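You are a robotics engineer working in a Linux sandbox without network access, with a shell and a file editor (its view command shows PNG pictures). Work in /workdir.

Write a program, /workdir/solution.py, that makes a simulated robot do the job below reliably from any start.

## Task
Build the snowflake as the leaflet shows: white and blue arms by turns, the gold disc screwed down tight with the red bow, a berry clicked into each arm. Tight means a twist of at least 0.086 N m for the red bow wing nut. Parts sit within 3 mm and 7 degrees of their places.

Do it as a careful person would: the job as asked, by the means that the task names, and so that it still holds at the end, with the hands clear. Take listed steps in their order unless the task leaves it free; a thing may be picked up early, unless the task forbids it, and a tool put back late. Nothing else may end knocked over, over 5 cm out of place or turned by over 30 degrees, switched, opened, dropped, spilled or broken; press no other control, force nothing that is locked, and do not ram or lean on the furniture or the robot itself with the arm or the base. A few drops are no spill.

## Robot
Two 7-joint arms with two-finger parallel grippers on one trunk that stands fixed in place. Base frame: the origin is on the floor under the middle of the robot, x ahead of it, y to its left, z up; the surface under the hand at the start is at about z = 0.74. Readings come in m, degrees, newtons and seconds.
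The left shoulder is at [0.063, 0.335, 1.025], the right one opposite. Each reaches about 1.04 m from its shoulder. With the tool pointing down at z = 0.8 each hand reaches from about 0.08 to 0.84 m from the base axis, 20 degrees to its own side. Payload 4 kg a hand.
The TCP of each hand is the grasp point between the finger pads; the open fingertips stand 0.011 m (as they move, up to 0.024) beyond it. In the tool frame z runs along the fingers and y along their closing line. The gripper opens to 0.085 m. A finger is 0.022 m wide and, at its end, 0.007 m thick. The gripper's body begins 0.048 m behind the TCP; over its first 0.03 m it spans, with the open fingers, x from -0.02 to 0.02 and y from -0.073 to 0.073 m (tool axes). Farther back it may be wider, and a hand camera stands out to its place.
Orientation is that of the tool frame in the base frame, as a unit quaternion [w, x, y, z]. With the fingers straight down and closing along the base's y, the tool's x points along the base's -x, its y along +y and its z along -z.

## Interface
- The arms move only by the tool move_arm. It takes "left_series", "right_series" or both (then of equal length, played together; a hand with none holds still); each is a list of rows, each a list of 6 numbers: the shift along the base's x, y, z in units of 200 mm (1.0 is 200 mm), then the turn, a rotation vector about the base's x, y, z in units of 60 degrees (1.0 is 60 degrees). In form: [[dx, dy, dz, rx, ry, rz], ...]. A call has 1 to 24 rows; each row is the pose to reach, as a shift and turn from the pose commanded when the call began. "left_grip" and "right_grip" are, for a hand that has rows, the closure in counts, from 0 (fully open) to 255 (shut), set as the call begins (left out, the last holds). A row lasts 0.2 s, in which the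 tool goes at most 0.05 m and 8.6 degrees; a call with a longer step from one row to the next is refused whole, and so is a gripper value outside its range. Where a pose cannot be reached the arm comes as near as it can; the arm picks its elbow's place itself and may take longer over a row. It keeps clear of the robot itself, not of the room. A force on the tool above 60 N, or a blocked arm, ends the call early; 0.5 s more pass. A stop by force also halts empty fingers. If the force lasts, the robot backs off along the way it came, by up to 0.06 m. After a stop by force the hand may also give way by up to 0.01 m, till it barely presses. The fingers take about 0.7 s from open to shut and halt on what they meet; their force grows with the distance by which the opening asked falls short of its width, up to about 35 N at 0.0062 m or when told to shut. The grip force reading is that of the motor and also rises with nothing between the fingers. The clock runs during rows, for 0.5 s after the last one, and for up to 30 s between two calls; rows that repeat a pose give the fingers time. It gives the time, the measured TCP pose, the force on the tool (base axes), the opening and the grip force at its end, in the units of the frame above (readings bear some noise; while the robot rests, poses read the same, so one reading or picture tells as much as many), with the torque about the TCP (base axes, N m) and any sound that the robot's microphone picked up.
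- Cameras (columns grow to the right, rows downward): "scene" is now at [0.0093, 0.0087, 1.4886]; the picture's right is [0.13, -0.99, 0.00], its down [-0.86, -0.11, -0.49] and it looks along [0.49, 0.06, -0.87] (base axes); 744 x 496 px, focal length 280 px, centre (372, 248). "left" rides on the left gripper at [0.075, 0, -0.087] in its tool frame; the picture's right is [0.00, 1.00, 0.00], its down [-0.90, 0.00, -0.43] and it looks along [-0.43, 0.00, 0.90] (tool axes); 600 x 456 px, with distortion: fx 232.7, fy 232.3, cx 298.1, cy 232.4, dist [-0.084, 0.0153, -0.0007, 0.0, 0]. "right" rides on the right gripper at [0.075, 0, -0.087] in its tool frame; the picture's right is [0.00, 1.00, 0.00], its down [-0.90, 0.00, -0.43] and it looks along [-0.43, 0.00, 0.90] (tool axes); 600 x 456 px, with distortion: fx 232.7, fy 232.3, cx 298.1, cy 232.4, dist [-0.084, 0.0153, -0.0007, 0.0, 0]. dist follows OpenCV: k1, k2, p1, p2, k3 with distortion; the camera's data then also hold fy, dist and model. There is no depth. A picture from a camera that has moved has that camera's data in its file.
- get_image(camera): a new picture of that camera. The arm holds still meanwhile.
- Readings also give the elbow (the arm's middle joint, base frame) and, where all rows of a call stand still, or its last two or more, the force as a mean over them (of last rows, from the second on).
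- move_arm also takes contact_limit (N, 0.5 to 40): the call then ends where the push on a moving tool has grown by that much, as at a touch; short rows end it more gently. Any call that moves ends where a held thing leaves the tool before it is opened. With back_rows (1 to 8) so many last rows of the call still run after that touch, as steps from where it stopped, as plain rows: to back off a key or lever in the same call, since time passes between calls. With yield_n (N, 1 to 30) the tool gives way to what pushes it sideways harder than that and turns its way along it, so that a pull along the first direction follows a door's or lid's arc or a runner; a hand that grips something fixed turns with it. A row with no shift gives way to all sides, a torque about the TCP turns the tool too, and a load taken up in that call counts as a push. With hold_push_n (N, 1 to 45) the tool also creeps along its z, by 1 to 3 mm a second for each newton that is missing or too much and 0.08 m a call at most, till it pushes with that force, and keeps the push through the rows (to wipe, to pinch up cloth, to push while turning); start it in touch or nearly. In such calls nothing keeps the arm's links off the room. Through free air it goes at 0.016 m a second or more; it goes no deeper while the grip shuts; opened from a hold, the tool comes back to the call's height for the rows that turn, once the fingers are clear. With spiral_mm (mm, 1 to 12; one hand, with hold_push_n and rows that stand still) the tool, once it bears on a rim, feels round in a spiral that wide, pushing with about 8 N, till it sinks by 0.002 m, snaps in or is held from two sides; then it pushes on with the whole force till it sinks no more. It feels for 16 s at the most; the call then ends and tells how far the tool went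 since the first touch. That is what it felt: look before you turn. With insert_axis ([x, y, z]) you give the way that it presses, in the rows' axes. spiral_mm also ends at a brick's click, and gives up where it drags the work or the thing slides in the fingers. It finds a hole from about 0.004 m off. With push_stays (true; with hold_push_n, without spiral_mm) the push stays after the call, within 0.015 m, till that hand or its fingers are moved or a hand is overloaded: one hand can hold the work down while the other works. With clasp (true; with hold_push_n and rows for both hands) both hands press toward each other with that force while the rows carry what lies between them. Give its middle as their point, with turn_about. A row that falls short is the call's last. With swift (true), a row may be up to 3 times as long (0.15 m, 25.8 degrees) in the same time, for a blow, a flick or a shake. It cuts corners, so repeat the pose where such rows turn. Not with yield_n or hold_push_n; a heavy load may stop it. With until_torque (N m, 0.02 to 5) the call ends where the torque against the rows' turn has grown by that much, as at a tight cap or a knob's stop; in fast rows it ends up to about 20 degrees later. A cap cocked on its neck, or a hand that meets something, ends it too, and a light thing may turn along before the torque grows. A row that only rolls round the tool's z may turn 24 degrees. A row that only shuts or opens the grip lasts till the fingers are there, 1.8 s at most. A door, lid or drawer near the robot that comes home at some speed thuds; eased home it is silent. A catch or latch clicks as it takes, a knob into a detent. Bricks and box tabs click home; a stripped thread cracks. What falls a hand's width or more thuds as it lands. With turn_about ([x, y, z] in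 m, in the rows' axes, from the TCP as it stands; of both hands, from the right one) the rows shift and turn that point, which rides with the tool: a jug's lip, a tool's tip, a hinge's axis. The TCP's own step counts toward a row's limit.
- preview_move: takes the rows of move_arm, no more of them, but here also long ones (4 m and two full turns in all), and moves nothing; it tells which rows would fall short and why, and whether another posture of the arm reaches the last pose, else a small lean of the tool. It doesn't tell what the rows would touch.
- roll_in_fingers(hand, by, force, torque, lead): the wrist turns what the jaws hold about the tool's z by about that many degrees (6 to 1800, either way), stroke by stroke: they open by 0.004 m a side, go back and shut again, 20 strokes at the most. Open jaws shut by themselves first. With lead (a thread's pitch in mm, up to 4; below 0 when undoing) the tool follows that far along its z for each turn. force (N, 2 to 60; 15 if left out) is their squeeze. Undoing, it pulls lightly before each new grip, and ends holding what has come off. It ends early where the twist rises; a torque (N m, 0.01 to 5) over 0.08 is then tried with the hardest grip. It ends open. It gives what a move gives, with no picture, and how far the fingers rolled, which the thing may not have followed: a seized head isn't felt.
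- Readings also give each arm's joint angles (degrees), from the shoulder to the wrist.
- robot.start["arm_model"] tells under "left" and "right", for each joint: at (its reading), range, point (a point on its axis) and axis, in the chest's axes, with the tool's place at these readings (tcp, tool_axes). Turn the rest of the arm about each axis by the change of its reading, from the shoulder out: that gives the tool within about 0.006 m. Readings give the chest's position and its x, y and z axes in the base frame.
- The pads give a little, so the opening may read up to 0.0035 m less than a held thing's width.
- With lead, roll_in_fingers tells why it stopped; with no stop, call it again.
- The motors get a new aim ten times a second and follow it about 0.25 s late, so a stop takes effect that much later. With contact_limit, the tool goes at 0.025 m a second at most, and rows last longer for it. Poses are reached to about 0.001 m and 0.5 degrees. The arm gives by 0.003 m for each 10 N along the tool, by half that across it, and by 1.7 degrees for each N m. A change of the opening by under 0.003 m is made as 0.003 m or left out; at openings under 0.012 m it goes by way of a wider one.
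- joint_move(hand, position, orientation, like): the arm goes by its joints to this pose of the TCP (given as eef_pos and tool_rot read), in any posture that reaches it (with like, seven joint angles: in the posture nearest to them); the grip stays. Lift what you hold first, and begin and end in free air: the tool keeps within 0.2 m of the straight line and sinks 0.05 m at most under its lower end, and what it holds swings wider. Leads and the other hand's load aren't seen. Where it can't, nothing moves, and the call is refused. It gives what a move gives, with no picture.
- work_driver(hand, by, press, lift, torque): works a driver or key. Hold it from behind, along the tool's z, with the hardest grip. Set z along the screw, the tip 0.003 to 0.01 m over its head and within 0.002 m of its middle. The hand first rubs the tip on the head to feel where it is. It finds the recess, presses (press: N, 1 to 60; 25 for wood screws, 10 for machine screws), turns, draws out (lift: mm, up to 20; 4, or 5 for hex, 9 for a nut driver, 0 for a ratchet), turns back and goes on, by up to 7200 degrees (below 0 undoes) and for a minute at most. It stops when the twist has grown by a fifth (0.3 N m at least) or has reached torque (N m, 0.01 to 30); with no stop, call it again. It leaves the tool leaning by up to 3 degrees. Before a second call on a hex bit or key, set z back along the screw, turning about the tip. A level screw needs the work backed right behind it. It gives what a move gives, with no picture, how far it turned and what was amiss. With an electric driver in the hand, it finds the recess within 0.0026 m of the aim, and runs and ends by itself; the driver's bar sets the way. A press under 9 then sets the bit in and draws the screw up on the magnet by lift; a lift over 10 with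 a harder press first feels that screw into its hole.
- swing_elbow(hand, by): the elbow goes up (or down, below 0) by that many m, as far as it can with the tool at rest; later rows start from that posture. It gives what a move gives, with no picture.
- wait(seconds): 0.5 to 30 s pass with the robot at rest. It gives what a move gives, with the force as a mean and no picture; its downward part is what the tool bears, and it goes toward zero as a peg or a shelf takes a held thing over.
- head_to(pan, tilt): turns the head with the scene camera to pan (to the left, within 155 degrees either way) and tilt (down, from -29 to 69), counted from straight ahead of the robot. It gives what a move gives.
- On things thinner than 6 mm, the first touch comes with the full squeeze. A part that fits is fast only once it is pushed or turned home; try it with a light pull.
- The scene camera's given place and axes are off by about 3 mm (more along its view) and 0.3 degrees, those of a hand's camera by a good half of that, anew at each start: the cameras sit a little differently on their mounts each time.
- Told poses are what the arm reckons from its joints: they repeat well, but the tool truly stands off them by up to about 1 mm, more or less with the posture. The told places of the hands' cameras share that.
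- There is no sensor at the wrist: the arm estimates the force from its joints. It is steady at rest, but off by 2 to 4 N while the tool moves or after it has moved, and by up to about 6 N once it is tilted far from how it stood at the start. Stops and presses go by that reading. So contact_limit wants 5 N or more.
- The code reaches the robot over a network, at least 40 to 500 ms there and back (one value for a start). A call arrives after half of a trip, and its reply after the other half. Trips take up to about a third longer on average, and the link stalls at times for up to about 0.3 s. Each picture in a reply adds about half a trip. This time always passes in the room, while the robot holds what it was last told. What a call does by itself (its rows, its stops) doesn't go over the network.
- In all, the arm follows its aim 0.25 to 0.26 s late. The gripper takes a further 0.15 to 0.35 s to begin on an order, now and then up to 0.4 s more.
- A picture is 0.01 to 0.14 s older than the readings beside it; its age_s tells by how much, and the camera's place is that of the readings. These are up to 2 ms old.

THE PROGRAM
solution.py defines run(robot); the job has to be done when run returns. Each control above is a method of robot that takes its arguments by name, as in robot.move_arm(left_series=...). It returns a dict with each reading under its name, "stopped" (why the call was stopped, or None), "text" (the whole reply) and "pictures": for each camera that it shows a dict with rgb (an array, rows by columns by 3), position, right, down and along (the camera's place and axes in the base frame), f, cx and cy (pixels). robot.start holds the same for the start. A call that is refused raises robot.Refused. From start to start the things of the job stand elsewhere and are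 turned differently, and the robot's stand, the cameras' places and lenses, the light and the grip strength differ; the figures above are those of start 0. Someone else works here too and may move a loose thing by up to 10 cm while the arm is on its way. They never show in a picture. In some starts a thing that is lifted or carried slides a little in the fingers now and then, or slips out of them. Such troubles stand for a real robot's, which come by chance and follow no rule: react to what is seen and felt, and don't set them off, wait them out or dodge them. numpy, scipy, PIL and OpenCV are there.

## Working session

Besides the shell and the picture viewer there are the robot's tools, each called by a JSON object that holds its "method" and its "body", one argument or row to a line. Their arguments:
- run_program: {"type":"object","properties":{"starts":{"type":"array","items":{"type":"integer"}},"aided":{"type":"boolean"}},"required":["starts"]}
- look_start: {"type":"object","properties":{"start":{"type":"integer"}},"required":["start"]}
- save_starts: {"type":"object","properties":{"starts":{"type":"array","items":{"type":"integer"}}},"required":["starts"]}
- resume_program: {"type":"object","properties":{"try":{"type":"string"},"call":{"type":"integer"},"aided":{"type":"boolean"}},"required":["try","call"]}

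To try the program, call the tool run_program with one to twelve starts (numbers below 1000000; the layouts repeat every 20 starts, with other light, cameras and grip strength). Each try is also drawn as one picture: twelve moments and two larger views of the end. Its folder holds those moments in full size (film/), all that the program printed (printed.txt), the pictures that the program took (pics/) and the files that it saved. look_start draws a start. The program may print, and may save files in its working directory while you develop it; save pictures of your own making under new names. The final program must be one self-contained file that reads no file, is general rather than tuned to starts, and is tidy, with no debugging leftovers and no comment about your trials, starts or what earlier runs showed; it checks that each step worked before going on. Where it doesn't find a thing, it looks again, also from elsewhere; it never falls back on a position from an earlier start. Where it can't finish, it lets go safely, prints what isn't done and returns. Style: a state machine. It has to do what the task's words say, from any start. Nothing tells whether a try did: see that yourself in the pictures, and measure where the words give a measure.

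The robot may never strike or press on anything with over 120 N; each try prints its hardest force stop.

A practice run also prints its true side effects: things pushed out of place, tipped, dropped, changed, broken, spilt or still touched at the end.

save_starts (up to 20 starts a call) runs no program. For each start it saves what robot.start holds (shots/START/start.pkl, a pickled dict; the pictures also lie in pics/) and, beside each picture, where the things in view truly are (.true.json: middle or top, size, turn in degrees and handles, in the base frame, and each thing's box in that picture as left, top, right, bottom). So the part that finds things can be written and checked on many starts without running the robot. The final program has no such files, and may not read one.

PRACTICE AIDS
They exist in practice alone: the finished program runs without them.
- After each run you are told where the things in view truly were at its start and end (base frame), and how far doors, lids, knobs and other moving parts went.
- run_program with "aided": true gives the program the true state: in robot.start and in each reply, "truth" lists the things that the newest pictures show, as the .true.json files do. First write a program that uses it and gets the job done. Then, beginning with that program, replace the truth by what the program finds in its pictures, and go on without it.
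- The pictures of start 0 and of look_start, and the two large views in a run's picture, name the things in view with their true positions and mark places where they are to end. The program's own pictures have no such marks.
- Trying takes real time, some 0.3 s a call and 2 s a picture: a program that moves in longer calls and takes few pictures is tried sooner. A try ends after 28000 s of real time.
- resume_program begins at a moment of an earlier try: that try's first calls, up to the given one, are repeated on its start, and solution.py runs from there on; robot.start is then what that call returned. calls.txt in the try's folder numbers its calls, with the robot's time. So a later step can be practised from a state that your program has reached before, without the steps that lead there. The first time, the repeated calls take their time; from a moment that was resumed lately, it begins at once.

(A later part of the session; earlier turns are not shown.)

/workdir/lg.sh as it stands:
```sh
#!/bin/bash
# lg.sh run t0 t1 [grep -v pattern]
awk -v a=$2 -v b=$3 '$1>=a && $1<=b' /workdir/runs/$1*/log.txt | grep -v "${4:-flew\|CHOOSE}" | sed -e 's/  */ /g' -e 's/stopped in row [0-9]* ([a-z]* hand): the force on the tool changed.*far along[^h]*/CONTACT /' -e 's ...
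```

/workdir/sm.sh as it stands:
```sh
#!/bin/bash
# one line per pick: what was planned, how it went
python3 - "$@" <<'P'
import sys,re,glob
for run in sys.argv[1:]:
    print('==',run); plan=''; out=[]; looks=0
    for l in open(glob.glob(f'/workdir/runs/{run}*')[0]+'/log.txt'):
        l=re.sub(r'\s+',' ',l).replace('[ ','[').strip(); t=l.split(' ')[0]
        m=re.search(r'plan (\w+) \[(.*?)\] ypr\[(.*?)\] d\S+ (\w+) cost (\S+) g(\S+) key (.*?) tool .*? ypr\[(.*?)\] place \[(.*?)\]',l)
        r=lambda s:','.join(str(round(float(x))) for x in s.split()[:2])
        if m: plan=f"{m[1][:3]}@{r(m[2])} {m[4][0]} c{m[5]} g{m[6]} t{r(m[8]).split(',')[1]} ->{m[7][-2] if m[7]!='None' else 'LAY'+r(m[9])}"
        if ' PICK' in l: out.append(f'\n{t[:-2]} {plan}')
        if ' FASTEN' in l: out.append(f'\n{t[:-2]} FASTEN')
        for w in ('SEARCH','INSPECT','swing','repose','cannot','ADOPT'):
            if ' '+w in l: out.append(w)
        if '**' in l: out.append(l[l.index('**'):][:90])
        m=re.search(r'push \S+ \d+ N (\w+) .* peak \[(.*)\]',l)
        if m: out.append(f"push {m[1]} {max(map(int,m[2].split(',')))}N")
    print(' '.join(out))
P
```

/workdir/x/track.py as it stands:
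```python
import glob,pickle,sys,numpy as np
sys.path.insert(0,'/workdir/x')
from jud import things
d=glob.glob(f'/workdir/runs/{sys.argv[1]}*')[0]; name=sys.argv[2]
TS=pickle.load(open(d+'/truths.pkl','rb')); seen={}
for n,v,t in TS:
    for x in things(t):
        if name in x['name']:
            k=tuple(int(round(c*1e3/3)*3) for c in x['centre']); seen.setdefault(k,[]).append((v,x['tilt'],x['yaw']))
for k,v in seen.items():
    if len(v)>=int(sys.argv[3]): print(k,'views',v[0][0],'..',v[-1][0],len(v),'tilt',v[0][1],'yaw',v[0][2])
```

```bash
cd /workdir && cat x/jud.py
```

```text
import glob,pickle,sys,numpy as np
np.set_printoptions(precision=1,suppress=True,linewidth=200)
def things(T):
    if isinstance(T,dict):
        if 'things' in T: return T['things']
        return [x for v in T.values() for x in things(v)]
    return list(T)
def rot(a): a=np.radians(a); return np.array([[np.cos(a),-np.sin(a)],[np.sin(a),np.cos(a)]])
def errs(T,hub,yaw,name,r):
    out=np.full((6,3),np.nan)
    for x in T:
        if name in x['name']:
            p=rot(-yaw)@(np.array(x['centre'][:2])-hub)*1e3
            if abs(np.hypot(*p)-r)>6: continue
            k=int(round(np.degrees(np.arctan2(p[1],p[0]))/60))%6
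            out[k]=[*(rot(-60*k)@p-[r,0]),(x['yaw']+90-yaw-60*k+180)%360-180]
    return out
if __name__=='__main__':
  ALL=[]
  for pat in sys.argv[1:]:
    for d in sorted(glob.glob(f'/workdir/runs/{pat}*')):
        try: T0,T=map(things,pickle.load(open(d+'/truth.pkl','rb')))
        except Exception as e: print(d,e); continue
        TS=pickle.load(open(d+'/truths.pkl','rb'))
        hubs=[x for _,_,t in TS for x in things(t) if 'hub' in x['name']]+[x for x in T if 'hub' in x['name']]
        h0,h=hubs[0],hubs[-1]; hub=np.array(h['centre'][:2]); yaw=h['yaw']+90
        a=errs(T,hub,yaw,'arm',72.1); b=errs(T,hub,yaw,'berry',80.8)
        aa=errs(T,np.array(h0['centre'][:2]),0,'arm',72.1); ba=errs(T,np.array(h0['centre'][:2]),0,'berry',80.8)
        m=lambda e:np.nanmax(np.hypot(e[:,0],e[:,1]))
        print(d.split('start')[1],'hub',(hub-h0['centre'][:2])*1e3,yaw,'y',a[:,1],'yaw',a[:,2],'max arm %.1f berry %.1f | abs arm %.1f berry %.1f'%(m(a),m(b),m(aa),m(ba)))
        ALL.append(a)
  A=np.vstack(ALL); print(np.nanmean(A,0),np.nanstd(A,0))
```

{"method": "run_program", "body": {
  "starts": [164,165,166,167,168,169,171,172,173,174,175,176],
  "aided": true
}}

```text
start 164: the program ran to its end; ended at 1184 s after 752 calls; force stops 0; side effects: none; picture: runs/044_start164/film.png
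truly, at the start (base frame, m): white snowflake arm middle [0.396, 0.333, 0.753], turned 119.0 degrees; blue snowflake arm middle [0.359, 0.185, 0.758], turned -90.0 degrees; white snowflake arm middle [0.36, 0.115, 0.758], turned -90.0 degrees; blue snowflake arm middle [0.304, -0.162, 0.758], turned -10.0 degrees; white snowflake arm middle [0.359, -0.285, 0.758], turned -90.0 degrees; blue snowflake arm middle [0.425, -0.387, 0.758], turned -3.0 degrees; gold cover disc middle [0.48, -0.24, 0.756], turned -90.0 degrees; red berry peg middle [0.277, 0.181, 0.757], turned 151.0 degrees; red berry peg middle [0.478, 0.245, 0.765], turned -90.0 degrees; red berry peg middle [0.552, 0.243, 0.747], turned -172.0 degrees; red berry peg middle [0.478, 0.185, 0.765], turned -90.0 degrees; red berry peg middle [0.434, 0.2, 0.757], turned 65.0 degrees; red berry peg middle [0.478, 0.125, 0.765], turned -90.0 degrees; red bow wing nut middle [0.318, -0.407, 0.756], turned -75.0 degrees; snowflake leaflet middle [0.663, -0.013, 0.873], turned -93.0 degrees; snowflake hub middle [0.378, -0.05, 0.769], turned -90.0 degrees
truly, at the end (base frame, m): white snowflake arm middle [0.451, -0.051, 0.758], turned -91.0 degrees; blue snowflake arm middle [0.414, -0.112, 0.758], turned -150.0 degrees; white snowflake arm middle [0.344, 0.013, 0.758], turned 29.0 degrees; blue snowflake arm middle [0.415, 0.013, 0.758], turned -31.0 degrees; white snowflake arm middle [0.341, -0.111, 0.758], turned 149.0 degrees; blue snowflake arm middle [0.306, -0.048, 0.758], turned 89.0 degrees; gold cover disc middle [0.379, -0.05, 0.774], turned -91.0 degrees; red berry peg middle [0.298, -0.048, 0.77], turned 65.0 degrees; red berry peg middle [0.34, 0.021, 0.769], turned -94.0 degrees; red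 berry peg middle [0.336, -0.119, 0.77], turned -169.0 degrees; red berry peg middle [0.42, 0.02, 0.769], turned -93.0 degrees; red berry peg middle [0.418, -0.12, 0.769], turned 76.0 degrees; red berry peg middle [0.459, -0.052, 0.769], turned -90.0 degrees; red bow wing nut middle [0.378, -0.05, 0.788], turned -16.0 degrees
1182 The snowflake is built.
cpu 75

start 165: the program ran to its end; ended at 1178 s after 844 calls; force stops 0; side effects: none; picture: runs/044_start165/film.png
truly, at the start (base frame, m): white snowflake arm middle [0.276, 0.385, 0.758], turned -80.0 degrees; blue snowflake arm middle [0.359, 0.285, 0.758], turned -90.0 degrees; white snowflake arm middle [0.359, 0.215, 0.758], turned -90.0 degrees; blue snowflake arm middle [0.31, -0.068, 0.758], turned -54.0 degrees; white snowflake arm middle [0.36, -0.185, 0.758], turned -90.0 degrees; blue snowflake arm middle [0.279, -0.306, 0.758], turned 39.0 degrees; gold cover disc middle [0.48, -0.14, 0.756], turned -90.0 degrees; red berry peg middle [0.353, 0.431, 0.748], turned 43.0 degrees; red berry peg middle [0.53, 0.304, 0.757], turned -75.0 degrees; red berry peg middle [0.56, 0.329, 0.746], turned -162.0 degrees; red berry peg middle [0.515, 0.262, 0.757], turned 43.0 degrees; red berry peg middle [0.478, 0.255, 0.765], turned -90.0 degrees; red berry peg middle [0.478, 0.225, 0.765], turned -90.0 degrees; red bow wing nut middle [0.389, -0.318, 0.753], turned -150.0 degrees; snowflake hub middle [0.378, 0.05, 0.769], turned -90.0 degrees; snowflake work board middle [0.388, 0.05, 0.751], turned -90.0 degrees
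truly, at the end (base frame, m): white snowflake arm middle [0.341, -0.011, 0.758], turned 149.0 degrees; blue snowflake arm middle [0.413, -0.012, 0.758], turned -150.0 degrees; white snowflake arm middle [0.452, 0.05, 0.758], turned -89.0 degrees; blue snowflake arm middle [0.415, 0.112, 0.758], turned -31.0 degrees; white snowflake arm middle [0.343, 0.112, 0.758], turned 31.0 degrees; blue snowflake arm middle [0.306, 0.052, 0.758], turned 89.0 degrees; gold cover disc middle [0.379, 0.05, 0.774], turned -86.0 degrees; red berry peg middle [0.298, 0.052, 0.769], turned -56.0 degrees; red berry peg middle [0.337, -0.018, 0.769], turned 95.0 degrees; red berry peg middle [0.338, 0.12, 0.77], turned -136.0 degrees; red berry peg middle [0.418, -0.019, 0.769], turned -54.0 degrees; red berry peg middle [0.46, 0.05, 0.769], turned -88.0 degrees; red berry peg middle [0.42, 0.119, 0.77], turned -92.0 degrees; red bow wing nut middle [0.379, 0.05, 0.788], turned -39.0 degrees
694 pick: the berry is not between the fingers
1176 The snowflake is built.
cpu 99

start 166: the program ran to its end; ended at 1169 s after 821 calls; force stops 0; side effects: none; picture: runs/044_start166/film.png
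truly, at the start (base frame, m): white snowflake arm middle [0.492, 0.205, 0.758], turned 27.0 degrees; blue snowflake arm middle [0.459, 0.085, 0.758], turned -90.0 degrees; white snowflake arm middle [0.459, 0.015, 0.758], turned -90.0 degrees; blue snowflake arm middle [0.477, -0.283, 0.758], turned -84.0 degrees; white snowflake arm middle [0.46, -0.385, 0.758], turned -90.0 degrees; blue snowflake arm middle [0.364, -0.472, 0.758], turned 8.0 degrees; gold cover disc middle [0.58, -0.34, 0.756], turned -90.0 degrees; red berry peg middle [0.403, 0.196, 0.757], turned -158.0 degrees; red berry peg middle [0.666, 0.145, 0.746], turned 104.0 degrees; red berry peg middle [0.606, 0.139, 0.757], turned -139.0 degrees; red berry peg middle [0.578, 0.085, 0.765], turned -90.0 degrees; red berry peg middle [0.544, 0.085, 0.757], turned -176.0 degrees; red berry peg middle [0.481, -0.23, 0.757], turned -171.0 degrees; red bow wing nut middle [0.474, -0.46, 0.756], turned 129.0 degrees; snowflake hub middle [0.478, -0.15, 0.769], turned -90.0 degrees; snowflake work board middle [0.488, -0.15, 0.751], turned -90.0 degrees
truly, at the end (base frame, m): white snowflake arm middle [0.442, -0.087, 0.758], turned 30.0 degrees; blue snowflake arm middle [0.514, -0.214, 0.758], turned -150.0 degrees; white snowflake arm middle [0.441, -0.212, 0.758], turned 149.0 degrees; blue snowflake arm middle [0.514, -0.088, 0.758], turned -31.0 degrees; white snowflake arm middle [0.55, -0.15, 0.758], turned -90.0 degrees; blue snowflake arm middle [0.404, -0.15, 0.758], turned 90.0 degrees; gold cover disc middle [0.478, -0.151, 0.774], turned -92.0 degrees; red berry peg middle [0.437, -0.08, 0.769], turned -32.0 degrees; red berry peg middle [0.437, -0.219, 0.769], turned 164.0 degrees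; red berry peg middle [0.518, -0.221, 0.769], turned 135.0 degrees; red berry peg middle [0.559, -0.15, 0.769], turned -90.0 degrees; red berry peg middle [0.395, -0.15, 0.769], turned -46.0 degrees; red berry peg middle [0.518, -0.08, 0.769], turned -87.0 degrees; red bow wing nut middle [0.477, -0.15, 0.788], turned -22.0 degrees; snowflake hub middle [0.477, -0.15, 0.769], turned -90.0 degrees; snowflake work board middle [0.488, -0.15, 0.751], turned -90.0 degrees
203 pick: the white arm is not to be seen in the fingers
204 recover: the right hand fell short: stopped in row 1 (right hand): the held thing left the tool; the commanded
1167 The snowflake is built.
cpu 88

start 167: the program ran to its end; ended at 1250 s after 847 calls; force stops 0; side effects: none; picture: runs/044_start167/film.png
truly, at the start (base frame, m): white snowflake arm middle [0.53, 0.338, 0.754], turned -170.0 degrees; blue snowflake arm middle [0.493, 0.197, 0.758], turned 115.0 degrees; white snowflake arm middle [0.459, 0.115, 0.758], turned -90.0 degrees; blue snowflake arm middle [0.475, -0.184, 0.758], turned 105.0 degrees; white snowflake arm middle [0.46, -0.285, 0.758], turned -90.0 degrees; blue snowflake arm middle [0.51, -0.388, 0.758], turned 8.0 degrees; gold cover disc middle [0.58, -0.24, 0.756], turned -90.0 degrees; red berry peg middle [0.389, 0.149, 0.757], turned 171.0 degrees; red berry peg middle [0.649, 0.252, 0.746], turned 152.0 degrees; red berry peg middle [0.619, 0.223, 0.757], turned 151.0 degrees; red berry peg middle [0.669, 0.182, 0.746], turned -60.0 degrees; red berry peg middle [0.62, 0.175, 0.757], turned -89.0 degrees; red berry peg middle [0.578, 0.125, 0.765], turned -90.0 degrees; red bow wing nut middle [0.395, -0.362, 0.756],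 turned -5.0 degrees; snowflake hub middle [0.478, -0.05, 0.769], turned -90.0 degrees; snowflake work board middle [0.488, -0.05, 0.751], turned -90.0 degrees
truly, at the end (base frame, m): white snowflake arm middle [0.442, 0.013, 0.758], turned 30.0 degrees; blue snowflake arm middle [0.515, 0.013, 0.758], turned -30.0 degrees; white snowflake arm middle [0.551, -0.05, 0.758], turned -91.0 degrees; blue snowflake arm middle [0.407, -0.05, 0.758], turned 91.0 degrees; white snowflake arm middle [0.444, -0.112, 0.758], turned 151.0 degrees; blue snowflake arm middle [0.517, -0.112, 0.758], turned -149.0 degrees; gold cover disc middle [0.48, -0.05, 0.774], turned -88.0 degrees; red berry peg middle [0.399, -0.05, 0.769], turned 59.0 degrees; red berry peg middle [0.44, -0.119, 0.769], turned -64.0 degrees; red berry peg middle [0.438, 0.02, 0.77], turned 25.0 degrees; red berry peg middle [0.519, 0.02, 0.769], turned -143.0 degrees; red berry peg middle [0.521, -0.119, 0.769], turned 155.0 degrees; red bow wing nut middle [0.479, -0.05, 0.788], turned -16.0 degrees
639 pick: the berry is not between the fingers
1183 pick: the berry is not between the fingers
1248 The snowflake is built.
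cpu 93

start 168: the program ran to its end; ended at 977 s after 766 calls; force stops 0; side effects: none; picture: runs/044_start168/film.png
truly, at the start (base frame, m): white snowflake arm middle [0.555, 0.319, 0.757], turned -20.0 degrees; blue snowflake arm middle [0.509, 0.185, 0.758], turned -90.0 degrees; white snowflake arm middle [0.509, 0.115, 0.758], turned -90.0 degrees; blue snowflake arm middle [0.446, -0.168, 0.758], turned -127.0 degrees; white snowflake arm middle [0.482, -0.285, 0.758], turned 150.0 degrees; blue snowflake arm middle [0.444, -0.418, 0.756], turned -6.0 degrees; gold cover disc middle [0.63, -0.24, 0.756], turned -90.0 degrees; red berry peg middle [0.433, 0.275, 0.757], turned -3.0 degrees; red berry peg middle [0.668, 0.227, 0.757], turned -53.0 degrees; red berry peg middle [0.628, 0.215, 0.765], turned -90.0 degrees; red berry peg middle [0.658, 0.162, 0.757], turned -161.0 degrees; red berry peg middle [0.628, 0.155, 0.765], turned -90.0 degrees; red berry peg middle [0.628, 0.125, 0.765], turned -90.0 degrees; red bow wing nut middle [0.618, -0.311, 0.756], turned -136.0 degrees; snowflake hub middle [0.528, -0.05, 0.769], turned -90.0 degrees; snowflake work board middle [0.538, -0.05, 0.751], turned -90.0 degrees
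truly, at the end (base frame, m): white snowflake arm middle [0.491, -0.113, 0.758], turned 150.0 degrees; blue snowflake arm middle [0.564, -0.112, 0.758], turned -149.0 degrees; white snowflake arm middle [0.599, -0.049, 0.758], turned -88.0 degrees; blue snowflake arm middle [0.455, -0.051, 0.758], turned 91.0 degrees; white snowflake arm middle [0.49, 0.012, 0.758], turned 31.0 degrees; blue snowflake arm middle [0.562, 0.012, 0.758], turned -29.0 degrees; gold cover disc middle [0.528, -0.051, 0.774], turned -88.0 degrees; red berry peg middle [0.487, -0.12, 0.769], turned 24.0 degrees; red berry peg middle [0.608, -0.049, 0.769], turned -75.0 degrees; red berry peg middle [0.566, 0.02, 0.769], turned -99.0 degrees; red berry peg middle [0.568, -0.12, 0.769], turned -114.0 degrees; red berry peg middle [0.447, -0.051, 0.769], turned -91.0 degrees; red berry peg middle [0.486, 0.019, 0.769], turned -89.0 degrees; red bow wing nut middle [0.527, -0.051, 0.788], turned -4.0 degrees
976 The snowflake is built.
cpu 75

start 169: the program ran to its end; ended at 3821 s after 2886 calls; force stops 0; side effects: none; picture: runs/044_start169/film.png
truly, at the start (base frame, m): white snowflake arm middle [0.316, 0.39, 0.753], turned -169.0 degrees; blue snowflake arm middle [0.359, 0.235, 0.758], turned -90.0 degrees; white snowflake arm middle [0.359, 0.165, 0.758], turned -90.0 degrees; blue snowflake arm middle [0.341, -0.15, 0.758], turned 128.0 degrees; white snowflake arm middle [0.36, -0.235, 0.758], turned -90.0 degrees; blue snowflake arm middle [0.448, -0.36, 0.758], turned 68.0 degrees; gold cover disc middle [0.468, -0.191, 0.756], turned 119.0 degrees; red berry peg middle [0.262, 0.116, 0.757], turned 45.0 degrees; red berry peg middle [0.478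, 0.295, 0.765], turned -90.0 degrees; red berry peg middle [0.478, 0.265, 0.765], turned -90.0 degrees; red berry peg middle [0.48, -0.054, 0.757], turned -100.0 degrees; red berry peg middle [0.518, 0.243, 0.757], turned 9.0 degrees; red berry peg middle [0.435, 0.241, 0.757], turned 64.0 degrees; red bow wing nut middle [0.278, -0.31, 0.756], turned -66.0 degrees; snowflake leaflet middle [0.663, 0.032, 0.873], turned -90.0 degrees; snowflake hub middle [0.378, 0.0, 0.769], turned -90.0 degrees
truly, at the end (base frame, m): white snowflake arm middle [0.448, -0.011, 0.762], turned -35.0 degrees; blue snowflake arm middle [0.376, -0.004, 0.762], turned 25.0 degrees; white snowflake arm middle [0.438, -0.133, 0.777], turned -153.0 degrees; blue snowflake arm middle [0.478, -0.076, 0.771], turned -95.0 degrees; white snowflake arm middle [0.333, -0.062, 0.768], turned 84.0 degrees; blue snowflake arm middle [0.364, -0.127, 0.776], turned 143.0 degrees; gold cover disc middle [0.407, -0.067, 0.786], turned 54.0 degrees; red berry peg middle [0.373, 0.004, 0.772], turned 114.0 degrees; red berry peg middle [0.487, -0.075, 0.781], turned -51.0 degrees; red berry peg middle [0.442, -0.139, 0.789], turned -151.0 degrees; red berry peg middle [0.452, -0.003, 0.774], turned 57.0 degrees; red berry peg middle [0.42, 0.071, 0.763], turned -45.0 degrees; red bow wing nut middle [0.406, -0.065, 0.799], turned -65.0 degrees; snowflake hub middle [0.406, -0.068, 0.781], turned -155.0 degrees
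946 approach: there is no way to take the berry
1010 align: the arm is not to be seen in its slot
1014 align: the arm is not to be seen in its slot
1168 place: the berry's stem does not find the hole
1371 fasten: the berry is not to be seen in its place
1486 pick: the berry is not between the fingers
1549 pick: the right hand fell short: stopped in row 4 (right hand): the held thing left the tool; the commanded po
1577 place: the berry's stem does not find the hole
1604 fasten: the berry is not to be seen in its place
1703 fasten: the berry is not to be seen in its place
1720 pick: the fingers met something on the way to the berry
1861 fasten: the berry is not to be seen in its place
2064 place: the left hand fell short: its pose was not reached
2140 place: the left hand fell short: its pose was not reached
2164 fasten: the berry is not to be seen in its place
2734 approach: there is no way to take the berry
3002 approach: there is no way to take the berry
3196 approach: there is no way to take the berry
3819 Not done: 5 x berry not built in; a white arm is out of place; a white arm is out of place; a white arm is out
cpu 795

start 171: the program ran to its end; ended at 1231 s after 851 calls; force stops 0; side effects: none; picture: runs/044_start171/film.png
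truly, at the start (base frame, m): white snowflake arm middle [0.455, 0.196, 0.758], turned 161.0 degrees; blue snowflake arm middle [0.509, 0.085, 0.758], turned -90.0 degrees; white snowflake arm middle [0.509, 0.015, 0.758], turned -90.0 degrees; blue snowflake arm middle [0.492, -0.263, 0.758], turned -35.0 degrees; white snowflake arm middle [0.51, -0.385, 0.758], turned -90.0 degrees; blue snowflake arm middle [0.609, -0.454, 0.758], turned -158.0 degrees; gold cover disc middle [0.63, -0.34, 0.756], turned -90.0 degrees; red berry peg middle [0.572, 0.15, 0.757], turned -13.0 degrees; red berry peg middle [0.664, 0.134, 0.757], turned 86.0 degrees; red berry peg middle [0.728, 0.119, 0.746], turned -38.0 degrees; red berry peg middle [0.615, -0.196, 0.757], turned 100.0 degrees; red berry peg middle [0.715, 0.095, 0.746], turned 12.0 degrees; red berry peg middle [0.663, 0.078, 0.757], turned -166.0 degrees; red bow wing nut middle [0.472, -0.527, 0.747], turned 177.0 degrees; snowflake hub middle [0.528, -0.15, 0.769], turned -90.0 degrees; snowflake work board middle [0.538, -0.15, 0.751], turned -90.0 degrees
truly, at the end (base frame, m): white snowflake arm middle [0.492, -0.087, 0.758], turned 29.0 degrees; blue snowflake arm middle [0.563, -0.214, 0.758], turned -152.0 degrees; white snowflake arm middle [0.49, -0.212, 0.758], turned 148.0 degrees; blue snowflake arm middle [0.455, -0.15, 0.758], turned 90.0 degrees; white snowflake arm middle [0.599, -0.149, 0.758], turned -90.0 degrees; blue snowflake arm middle [0.563, -0.088, 0.758], turned -29.0 degrees; gold cover disc middle [0.528, -0.151, 0.774], turned -92.0 degrees; red berry peg middle [0.447, -0.15, 0.769], turned 177.0 degrees; red berry peg middle [0.485, -0.219, 0.769], turned 153.0 degrees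; red berry peg middle [0.608, -0.15, 0.769], turned -104.0 degrees; red berry peg middle [0.567, -0.221, 0.769], turned 84.0 degrees; red berry peg middle [0.488, -0.08, 0.769], turned -75.0 degrees; red bow wing nut middle [0.527, -0.15, 0.788], turned 140.0 degrees; snowflake hub middle [0.527, -0.15, 0.769], turned -90.0 degrees; snowflake work board middle [0.538, -0.15, 0.751], turned -90.0 degrees
1229 The snowflake is built.
cpu 93

start 172: the program ran to its end; ended at 1297 s after 952 calls; force stops 0; side effects: none; picture: runs/044_start172/film.png
truly, at the start (base frame, m): white snowflake arm middle [0.359, 0.268, 0.756], turned -81.0 degrees; blue snowflake arm middle [0.409, 0.135, 0.758], turned -90.0 degrees; white snowflake arm middle [0.409, 0.065, 0.758], turned -90.0 degrees; blue snowflake arm middle [0.358, -0.235, 0.758], turned -103.0 degrees; white snowflake arm middle [0.41, -0.335, 0.758], turned -90.0 degrees; blue snowflake arm middle [0.509, -0.448, 0.758], turned 8.0 degrees; gold cover disc middle [0.53, -0.29, 0.756], turned -90.0 degrees; red berry peg middle [0.333, 0.07, 0.757], turned -132.0 degrees; red berry peg middle [0.585, 0.185, 0.757], turned -51.0 degrees; red berry peg middle [0.528, 0.165, 0.765], turned -90.0 degrees; red berry peg middle [0.48, 0.139, 0.757], turned -158.0 degrees; red berry peg middle [0.566, 0.145, 0.757], turned 136.0 degrees; red berry peg middle [0.528, 0.075, 0.765], turned -90.0 degrees; red bow wing nut middle [0.404, -0.475, 0.747], turned -22.0 degrees; snowflake hub middle [0.428, -0.1, 0.769], turned -90.0 degrees; snowflake work board middle [0.438, -0.1, 0.751], turned -90.0 degrees
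truly, at the end (base frame, m): white snowflake arm middle [0.393, -0.163, 0.758], turned 151.0 degrees; blue snowflake arm middle [0.358, -0.099, 0.758], turned 89.0 degrees; white snowflake arm middle [0.502, -0.1, 0.758], turned -89.0 degrees; blue snowflake arm middle [0.467, -0.038, 0.758], turned -31.0 degrees; white snowflake arm middle [0.395, -0.037, 0.758], turned 29.0 degrees; blue snowflake arm middle [0.466, -0.163, 0.758], turned -150.0 degrees; gold cover disc middle [0.43, -0.1, 0.774], turned -90.0 degrees; red berry peg middle [0.47, -0.17, 0.768], turned 22.0 degrees; red berry peg middle [0.349, -0.099, 0.769], turned -165.0 degrees; red berry peg middle [0.471, -0.031, 0.769], turned -90.0 degrees; red berry peg middle [0.391, -0.029, 0.769], turned -75.0 degrees; red berry peg middle [0.389, -0.17, 0.769], turned 57.0 degrees; red berry peg middle [0.51, -0.1, 0.769], turned -88.0 degrees; red bow wing nut middle [0.429, -0.1, 0.788], turned 179.0 degrees; snowflake hub middle [0.429, -0.1, 0.769], turned -90.0 degrees; snowflake work board middle [0.438, -0.1, 0.751], turned -90.0 degrees
1295 The snowflake is built.
cpu 131

start 173: the program ran to its end; ended at 1535 s after 931 calls; force stops 0; side effects: none; picture: runs/044_start173/film.png
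truly, at the start (base frame, m): white snowflake arm middle [0.462, 0.387, 0.749], turned -79.0 degrees; blue snowflake arm middle [0.409, 0.235, 0.758], turned -90.0 degrees; white snowflake arm middle [0.41, 0.165, 0.758], turned -90.0 degrees; blue snowflake arm middle [0.327, -0.153, 0.758], turned 105.0 degrees; white snowflake arm middle [0.409, -0.235, 0.758], turned -90.0 degrees; blue snowflake arm middle [0.369, -0.37, 0.755], turned 61.0 degrees; gold cover disc middle [0.53, -0.19, 0.756], turned -90.0 degrees; red berry peg middle [0.615, 0.354, 0.746], turned -7.0 degrees; red berry peg middle [0.632, 0.274, 0.746], turned 126.0 degrees; red berry peg middle [0.55, 0.295, 0.757], turned -104.0 degrees; red berry peg middle [0.549, -0.059, 0.757], turned 158.0 degrees; red berry peg middle [0.505, 0.237, 0.757], turned -66.0 degrees; red berry peg middle [0.568, 0.233, 0.757], turned -133.0 degrees; red bow wing nut middle [0.507, -0.319, 0.756], turned 0.0 degrees; snowflake hub middle [0.428, 0.0, 0.769], turned -90.0 degrees; snowflake work board middle [0.438, 0.0, 0.751], turned -90.0 degrees
truly, at the end (base frame, m): white snowflake arm middle [0.501, -0.001, 0.758], turned -91.0 degrees; blue snowflake arm middle [0.464, -0.063, 0.758], turned -151.0 degrees; white snowflake arm middle [0.392, 0.063, 0.758], turned 30.0 degrees; blue snowflake arm middle [0.464, 0.062, 0.758], turned -29.0 degrees; white snowflake arm middle [0.393, -0.063, 0.758], turned 150.0 degrees; blue snowflake arm middle [0.356, 0.001, 0.758], turned 89.0 degrees; gold cover disc middle [0.428, -0.001, 0.774], turned -90.0 degrees; red berry peg middle [0.387, 0.071, 0.769], turned 75.0 degrees; red berry peg middle [0.509, -0.001, 0.769], turned 54.0 degrees; red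 berry peg middle [0.468, -0.07, 0.769], turned 163.0 degrees; red berry peg middle [0.468, 0.07, 0.769], turned -75.0 degrees; red berry peg middle [0.389, -0.07, 0.769], turned -163.0 degrees; red berry peg middle [0.347, 0.001, 0.769], turned -55.0 degrees; red bow wing nut middle [0.428, 0.0, 0.788], turned 17.0 degrees
1533 The snowflake is built.
cpu 98

start 174: the program ran to its end; ended at 879 s after 730 calls; force stops 0; side effects: none; picture: runs/044_start174/film.png
truly, at the start (base frame, m): white snowflake arm middle [0.384, 0.248, 0.758], turned -91.0 degrees; blue snowflake arm middle [0.359, 0.185, 0.758], turned -90.0 degrees; white snowflake arm middle [0.359, 0.115, 0.758], turned -90.0 degrees; blue snowflake arm middle [0.36, -0.215, 0.758], turned -90.0 degrees; white snowflake arm middle [0.36, -0.285, 0.758], turned -90.0 degrees; blue snowflake arm middle [0.36, -0.422, 0.756], turned 163.0 degrees; gold cover disc middle [0.48, -0.24, 0.756], turned -90.0 degrees; red berry peg middle [0.393, 0.325, 0.746], turned 144.0 degrees; red berry peg middle [0.478, 0.245, 0.765], turned -90.0 degrees; red berry peg middle [0.521, 0.213, 0.757], turned 165.0 degrees; red berry peg middle [0.478, 0.156, 0.765], turned -19.0 degrees; red berry peg middle [0.493, -0.101, 0.757], turned 108.0 degrees; red berry peg middle [0.478, 0.125, 0.765], turned -90.0 degrees; red bow wing nut middle [0.487, -0.384, 0.756], turned -49.0 degrees; snowflake leaflet middle [0.693, -0.093, 0.873], turned -95.0 degrees; snowflake hub middle [0.378, -0.05, 0.769], turned -90.0 degrees
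truly, at the end (base frame, m): white snowflake arm middle [0.45, -0.051, 0.758], turned -92.0 degrees; blue snowflake arm middle [0.306, -0.049, 0.758], turned 90.0 degrees; white snowflake arm middle [0.343, 0.012, 0.758], turned 29.0 degrees; blue snowflake arm middle [0.414, -0.113, 0.758], turned -151.0 degrees; white snowflake arm middle [0.342, -0.112, 0.758], turned 150.0 degrees; blue snowflake arm middle [0.415, 0.013, 0.758], turned -30.0 degrees; gold cover disc middle [0.378, -0.051, 0.774], turned -88.0 degrees; red berry peg middle [0.418, -0.12, 0.77], turned -95.0 degrees; red berry peg middle [0.339, 0.019, 0.769], turned -90.0 degrees; red berry peg middle [0.338, -0.119, 0.77], turned 75.0 degrees; red berry peg middle [0.419, 0.02, 0.769], turned -18.0 degrees; red berry peg middle [0.298, -0.049, 0.77], turned 115.0 degrees; red berry peg middle [0.459, -0.052, 0.769], turned -92.0 degrees; red bow wing nut middle [0.379, -0.05, 0.788], turned 9.0 degrees
878 The snowflake is built.
cpu 70

start 175: the program ran to its end; ended at 1231 s after 860 calls; force stops 0; side effects: none; picture: runs/044_start175/film.png
truly, at the start (base frame, m): white snowflake arm middle [0.427, 0.261, 0.758], turned 25.0 degrees; blue snowflake arm middle [0.459, 0.135, 0.758], turned -90.0 degrees; white snowflake arm middle [0.459, 0.065, 0.758], turned -90.0 degrees; blue snowflake arm middle [0.442, -0.236, 0.758], turned 52.0 degrees; white snowflake arm middle [0.46, -0.335, 0.758], turned -90.0 degrees; blue snowflake arm middle [0.46, -0.405, 0.758], turned -90.0 degrees; gold cover disc middle [0.567, -0.29, 0.756], turned -150.0 degrees; red berry peg middle [0.509, 0.256, 0.757], turned 174.0 degrees; red berry peg middle [0.611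, 0.173, 0.757], turned -19.0 degrees; red berry peg middle [0.651, 0.214, 0.746], turned 122.0 degrees; red berry peg middle [0.578, 0.135, 0.765], turned -90.0 degrees; red berry peg middle [0.578, 0.105, 0.765], turned -90.0 degrees; red berry peg middle [0.539, 0.112, 0.757], turned 41.0 degrees; red bow wing nut middle [0.545, -0.413, 0.756], turned -101.0 degrees; snowflake hub middle [0.478, -0.1, 0.769], turned -90.0 degrees; snowflake work board middle [0.488, -0.1, 0.751], turned -90.0 degrees
truly, at the end (base frame, m): white snowflake arm middle [0.553, -0.101, 0.758], turned -90.0 degrees; blue snowflake arm middle [0.515, -0.163, 0.758], turned -150.0 degrees; white snowflake arm middle [0.444, -0.038, 0.758], turned 30.0 degrees; blue snowflake arm middle [0.408, -0.099, 0.758], turned 89.0 degrees; white snowflake arm middle [0.444, -0.162, 0.758], turned 150.0 degrees; blue snowflake arm middle [0.515, -0.037, 0.758], turned -29.0 degrees; gold cover disc middle [0.48, -0.101, 0.774], turned -150.0 degrees; red berry peg middle [0.44, -0.03, 0.769], turned -56.0 degrees; red berry peg middle [0.439, -0.169, 0.769], turned -44.0 degrees; red berry peg middle [0.52, -0.171, 0.769], turned -115.0 degrees; red berry peg middle [0.52, -0.03, 0.769], turned -89.0 degrees; red berry peg middle [0.561, -0.1, 0.769], turned -90.0 degrees; red berry peg middle [0.399, -0.099, 0.769], turned -96.0 degrees; red bow wing nut middle [0.479, -0.1, 0.788], turned -1.0 degrees; snowflake hub middle [0.479, -0.1, 0.769], turned -90.0 degrees
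224 place: the arm does not sit in its slot
1229 The snowflake is built.
cpu 109

start 176: the program ran to its end; ended at 986 s after 763 calls; force stops 0; side effects: none; picture: runs/044_start176/film.png
truly, at the start (base frame, m): white snowflake arm middle [0.379, 0.287, 0.753], turned 126.0 degrees; blue snowflake arm middle [0.359, 0.135, 0.758], turned -90.0 degrees; white snowflake arm middle [0.359, 0.065, 0.758], turned -90.0 degrees; blue snowflake arm middle [0.437, -0.199, 0.758], turned 76.0 degrees; white snowflake arm middle [0.36, -0.335, 0.758], turned -90.0 degrees; blue snowflake arm middle [0.391, -0.443, 0.758], turned -159.0 degrees; gold cover disc middle [0.48, -0.29, 0.756], turned -90.0 degrees; red berry peg middle [0.294, -0.021, 0.757], turned -12.0 degrees; red berry peg middle [0.532, 0.181, 0.757], turned -48.0 degrees; red berry peg middle [0.478, 0.165, 0.765], turned -90.0 degrees; red berry peg middle [0.583, 0.144, 0.746], turned 40.0 degrees; red berry peg middle [0.478, 0.105, 0.765], turned -90.0 degrees; red berry peg middle [0.446, 0.136, 0.757], turned -81.0 degrees; red bow wing nut middle [0.503, -0.466, 0.753], turned 22.0 degrees; snowflake leaflet middle [0.685, -0.157, 0.873], turned -83.0 degrees; snowflake hub middle [0.378, -0.1, 0.769], turned -90.0 degrees
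truly, at the end (base frame, m): white snowflake arm middle [0.453, -0.1, 0.758], turned -90.0 degrees; blue snowflake arm middle [0.307, -0.1, 0.758], turned 89.0 degrees; white snowflake arm middle [0.344, -0.162, 0.758], turned 150.0 degrees; blue snowflake arm middle [0.416, -0.163, 0.758], turned -150.0 degrees; white snowflake arm middle [0.342, -0.038, 0.758], turned 32.0 degrees; blue snowflake arm middle [0.415, -0.038, 0.758], turned -30.0 degrees; gold cover disc middle [0.38, -0.101, 0.774], turned -89.0 degrees; red berry peg middle [0.338, -0.031, 0.769], turned -172.0 degrees; red berry peg middle [0.339, -0.169, 0.769], turned 75.0 degrees; red berry peg middle [0.42, -0.03, 0.769], turned -92.0 degrees; red berry peg middle [0.299, -0.1, 0.769], turned -125.0 degrees; red berry peg middle [0.461, -0.1, 0.769], turned -91.0 degrees; red berry peg middle [0.42, -0.17, 0.769], turned 135.0 degrees; red bow wing nut middle [0.379, -0.1, 0.788], turned 159.0 degrees; snowflake hub middle [0.379, -0.1, 0.769], turned -90.0 degrees; snowflake work board middle [0.388, -0.1, 0.751], turned -90.0 degrees
985 The snowflake is built.
cpu 79
```

```bash
cd /workdir && ./sm.sh 044_start169 | cut -c1-170 | head -32; python3 x/track.py 044_start169 hub 1 2>&1 | head -20
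```

```text
== 044_start169

79 whi@357,165 r c2.5 g1.0 t0 ->0 
117 whi@357,-234 l c0.3 g0.0 t0 ->4 
151 whi@315,394 l c2.5 g1.9 t23 ->2 
184 blu@342,-148 l c0.3 g0.0 t0 ->1 
219 blu@450,-360 r c0.7 g0.0 t0 ->5 
251 blu@357,235 r c0.4 g0.0 t0 ->3 
282 dis@468,-191 r c0.2 g0.0 t1 ->0 
315 bow@278,-310 r c1.6 g1.0 t25 ->LAY287,-269 
351 bow@287,-268 l c0.3 g0.0 t0 ->0 
379 FASTEN 
562 ber@477,266 l c0.2 g0.0 t0 ->0 push True 10N 
592 ber@477,296 l c0.2 g0.0 t0 ->1 push True 12N 
630 ber@467,-45 l c2.3 g0.4 t0 ->LAY428,-164 
659 ber@428,-166 l c1.2 g0.0 t-55 ->2 push False 12N ADOPT 
680 FASTEN push True 8N 
713 ber@268,102 r c0.6 g0.0 t0 ->LAY323,166 swing 
747 ber@323,167 r c1.2 g0.0 t-55 ->3 push False 9N ADOPT 
774 FASTEN push True 6N 
800 ber@514,228 r c2.5 g1.9 t-15 ->LAY428,166 swing swing 
834 ber@427,167 r c1.1 g0.0 t-55 ->4 push False 10N 
876 ber@338,-68 r c0.3 g0.0 t0 ->5 push True 11N 
910 ber@445,231 l c19.2 g3.0 t0 ->LAY428,166 ** approach: there is no way to take the berry 
963 ber@373,62 l c0.2 g0.0 t0 ->4 push False 18N ADOPT 
987 FASTEN push False 31N ** align: the arm is not to be seen in its slot ** align: the arm is not to be seen in its slot INSPECT SEARCH ADOPT 
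1043 FASTEN push False 34N 
1071 ber@321,-147 l c0.2 g0.0 t0 ->0 push False 3N swing 
1119 ber@490,-46 r c0.4 g0.0 t0 ->0 push False 2N 
1150 ber@395,39 r c0.3 g0.0 t0 ->1 ** place: the berry's stem does not find the hole push False 20N ADOPT 
1185 FASTEN push False 32N 
1208 FASTEN push False 34N 
(378, 0, 768) views 0 .. 160 153 tilt 0 yaw -90.0
(378, 0, 795) views 161 .. 161 1 tilt 15 yaw -89.0
(435, 9, 777) views 162 .. 162 1 tilt 6 yaw -71.0
(435, 9, 774) views 163 .. 180 18 tilt 4 yaw -71.0
(435, 9, 813) views 181 .. 181 1 tilt 12 yaw -71.0
(399, -120, 780) views 182 .. 182 1 tilt 7 yaw -71.0
(399, -123, 774) views 183 .. 184 2 tilt 4 yaw -71.0
(399, -123, 771) views 185 .. 186 2 tilt 3 yaw -71.0
(399, -126, 771) views 187 .. 196 10 tilt 3 yaw -71.0
(399, -126, 768) views 197 .. 201 5 tilt 0 yaw -72.0
(399, -126, 813) views 202 .. 202 1 tilt 6 yaw -72.0
(519, 39, 804) views 203 .. 203 1 tilt 11 yaw -58.0
(519, 39, 795) views 204 .. 204 1 tilt 14 yaw -58.0
(489, 36, 768) views 205 .. 211 7 tilt 1 yaw -60.0
(489, 36, 810) views 212 .. 212 1 tilt 7 yaw -61.0
(462, 81, 792) views 213 .. 213 1 tilt 5 yaw -61.0
(462, 81, 783) views 214 .. 214 1 tilt 2 yaw -61.0
(462, 78, 774) views 215 .. 219 5 tilt 5 yaw -62.0
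(459, 75, 801) views 220 .. 220 1 tilt 20 yaw -64.0
(483, 102, 780) views 221 .. 221 1 tilt 9 yaw -65.0
```

```bash
cd /workdir && W=200 ./lg.sh 044_start169 845 900 | head -60
```

```text
 852.9 look 153 call 664 right [342.4 -78.7 816.3] ypr[-61.6 17.8 -178. ] gap 0.0156
 852.9 held [-5.2 0.2 19.6] ypr[177.6 -17.8 -177.5] m 0.77 [0.78 0.77]
 852.9 seat ('berry', 4) [337.3 -69.5 774.3] ypr[0. 0. 0.] m 0.96 seen 0.69
 853.9 look 154 call 666 right [341.6 -79.5 805.3] ypr[-61.6 17.9 -178. ] gap 0.0156
 853.9 held [-5.2 0.2 19.6] ypr[177.6 -17.8 -177.5] m 0.73 [0.81 0.67]
 853.9 seat ('berry', 4) [337.6 -69.5 774.5] ypr[0. 0. 0.] m 0.94 seen 0.47
 854.9 look 155 call 668 right [342.6 -79.3 805.6] ypr[-61.6 17.8 -178. ] gap 0.0156
 854.9 held [-5.2 0.2 19.6] ypr[177.6 -17.8 -177.5] m 0.77 [0.78 0.77]
 854.9 seat ('berry', 4) [337.6 -69.3 774.4] ypr[0. 0. 0.] m 0.95 seen 0.46
 856.9 sink 8.9 of 10.0 [-0.7 0.9 3.3] None heard: snap
 859.3 push 2.4 22 N False [343.5 -79.4 793.8] ypr[-61.4 17.7 -177.5] peak [6, 10, 1]
 860.5 grip 24.0 -> 24.0 0.1
 861.9 look 156 call 675 right [343.4 -79. 844.7] ypr[-61.4 17.8 -177.5] gap 0.024
 861.9 saw ber[337, -66, 775]t73 missing []
 861.9 plan berry [337. -65.5 774.6] ypr[-49.3 73. 0.1] d0.17 right cost 3.4 g0.0 key ('berry', 4) tool [345.6 -75.6 791. ] ypr[130.5 -55. 180. ] place [337.6 -69.3 774.5] ypr[120. 0. 0.]
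 861.9 APPROACH call 675 cpu 77
 872.1 look 157 call 679 right [346.3 -75.8 841.1] ypr[130.9 -55.1 179.8] gap 0.0244
 872.1 saw ber[444, 231, 757]t89 ber[337, -68, 775]t73 missing []
 876.6 look 158 call 682 right [345.6 -75.1 841.4] ypr[62.4 -28.1 -130.3] gap 0.024
 876.6 revised berry [337.9 -68.5 779. ] ypr[-0. -0. 0.] t0 m 0.71 [0.71 0. ]
 876.6 plan berry [337.9 -68.5 779. ] ypr[-0. -0. 0.] d0.18 right cost 0.3 g0.0 key ('berry', 5) tool [337.9 -68.5 798.5] ypr[80. 0. 180.] place [418.3 -69.6 774.5] ypr[0. 0. 0.]
 876.6 PICK call 682 cpu 79
 882.4 sink 28.4 of 28.0 [-0.8 0.6 0.8] None 
 882.4 look 159 call 686 right [337.5 -68. 798.7] ypr[80.1 0.1 -179.6] gap 0.024
 883.8 grip 12.0 -> 15.6 21.6
 883.8 look 160 call 688 right [337.5 -68. 798.8] ypr[80.1 0.1 -179.6] gap 0.0156
 883.8 held [0.6 0.2 19.7] ypr[81.1 -1.1 -179.7] m 0.62 [0.75 0.38]
 885.6 look 161 call 690 right [338.2 -68.1 849.2] ypr[80.1 0.1 -179.6] gap 0.0156
 885.6 held [0.7 0.2 19.7] ypr[81.4 -1.5 -179.9] m 0.75 [0.75 0.74]
 885.6 PLACE call 690 cpu 79
 888.1 look 162 call 693 right [417.2 -69.8 818.9] ypr[81.4 -0.1 178.7] gap 0.0156
 888.1 held [0.7 0.2 19.7] ypr[81.4 -1.5 -179.9] m 0.73 [0.77 0.63]
 888.1 seat ('berry', 5) [418.3 -69.6 774.5] ypr[0. 0. 0.] m 0.09 seen 0.58
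 889.2 look 163 call 695 right [417.9 -70.4 808. ] ypr[81.4 -0. 178.7] gap 0.0156
 889.2 held [0.7 0.2 19.7] ypr[81.4 -1.5 -179.9] m 0.73 [0.81 0.5 ]
 889.2 seat ('berry', 5) [418.3 -69.6 774.5] ypr[0. 0. 0.] m 0.12 seen 0.47
 891.3 sink 7.8 of 10.0 [-2.6 2. 4.8] None 
 894.5 push 8.1 22 N True [418.8 -70.2 792.9] ypr[81.4 -0.7 178.7] peak [7, 11, 7, 3]
 895.8 grip 24.0 -> 23.5 0.0
 897.2 look 164 call 703 right [418.5 -68.8 843.6] ypr[81.4 -0.6 178.7] gap 0.0235
 897.2 seat ('berry', 5) [418.3 -69.6 774.5] ypr[0. 0. 0.] m 0.14 seen 0.80
 897.2 sight ('berry', 5) [1.4 -0.2 0.3] ypr[0. -0. 0.] m 0.58 seen 1.00
 897.2 plan berry [444.4 230.8 756.6] ypr[-115.6 89.4 0.2] d0.20 left cost 19.9 g3.0 key None tool [444.4 236. 775.6] ypr[-0. 0. 180.] place [427.8 165.8 757.1] ypr[120. 89.4 0. ]
 897.2 APPROACH call 703 cpu 80
```

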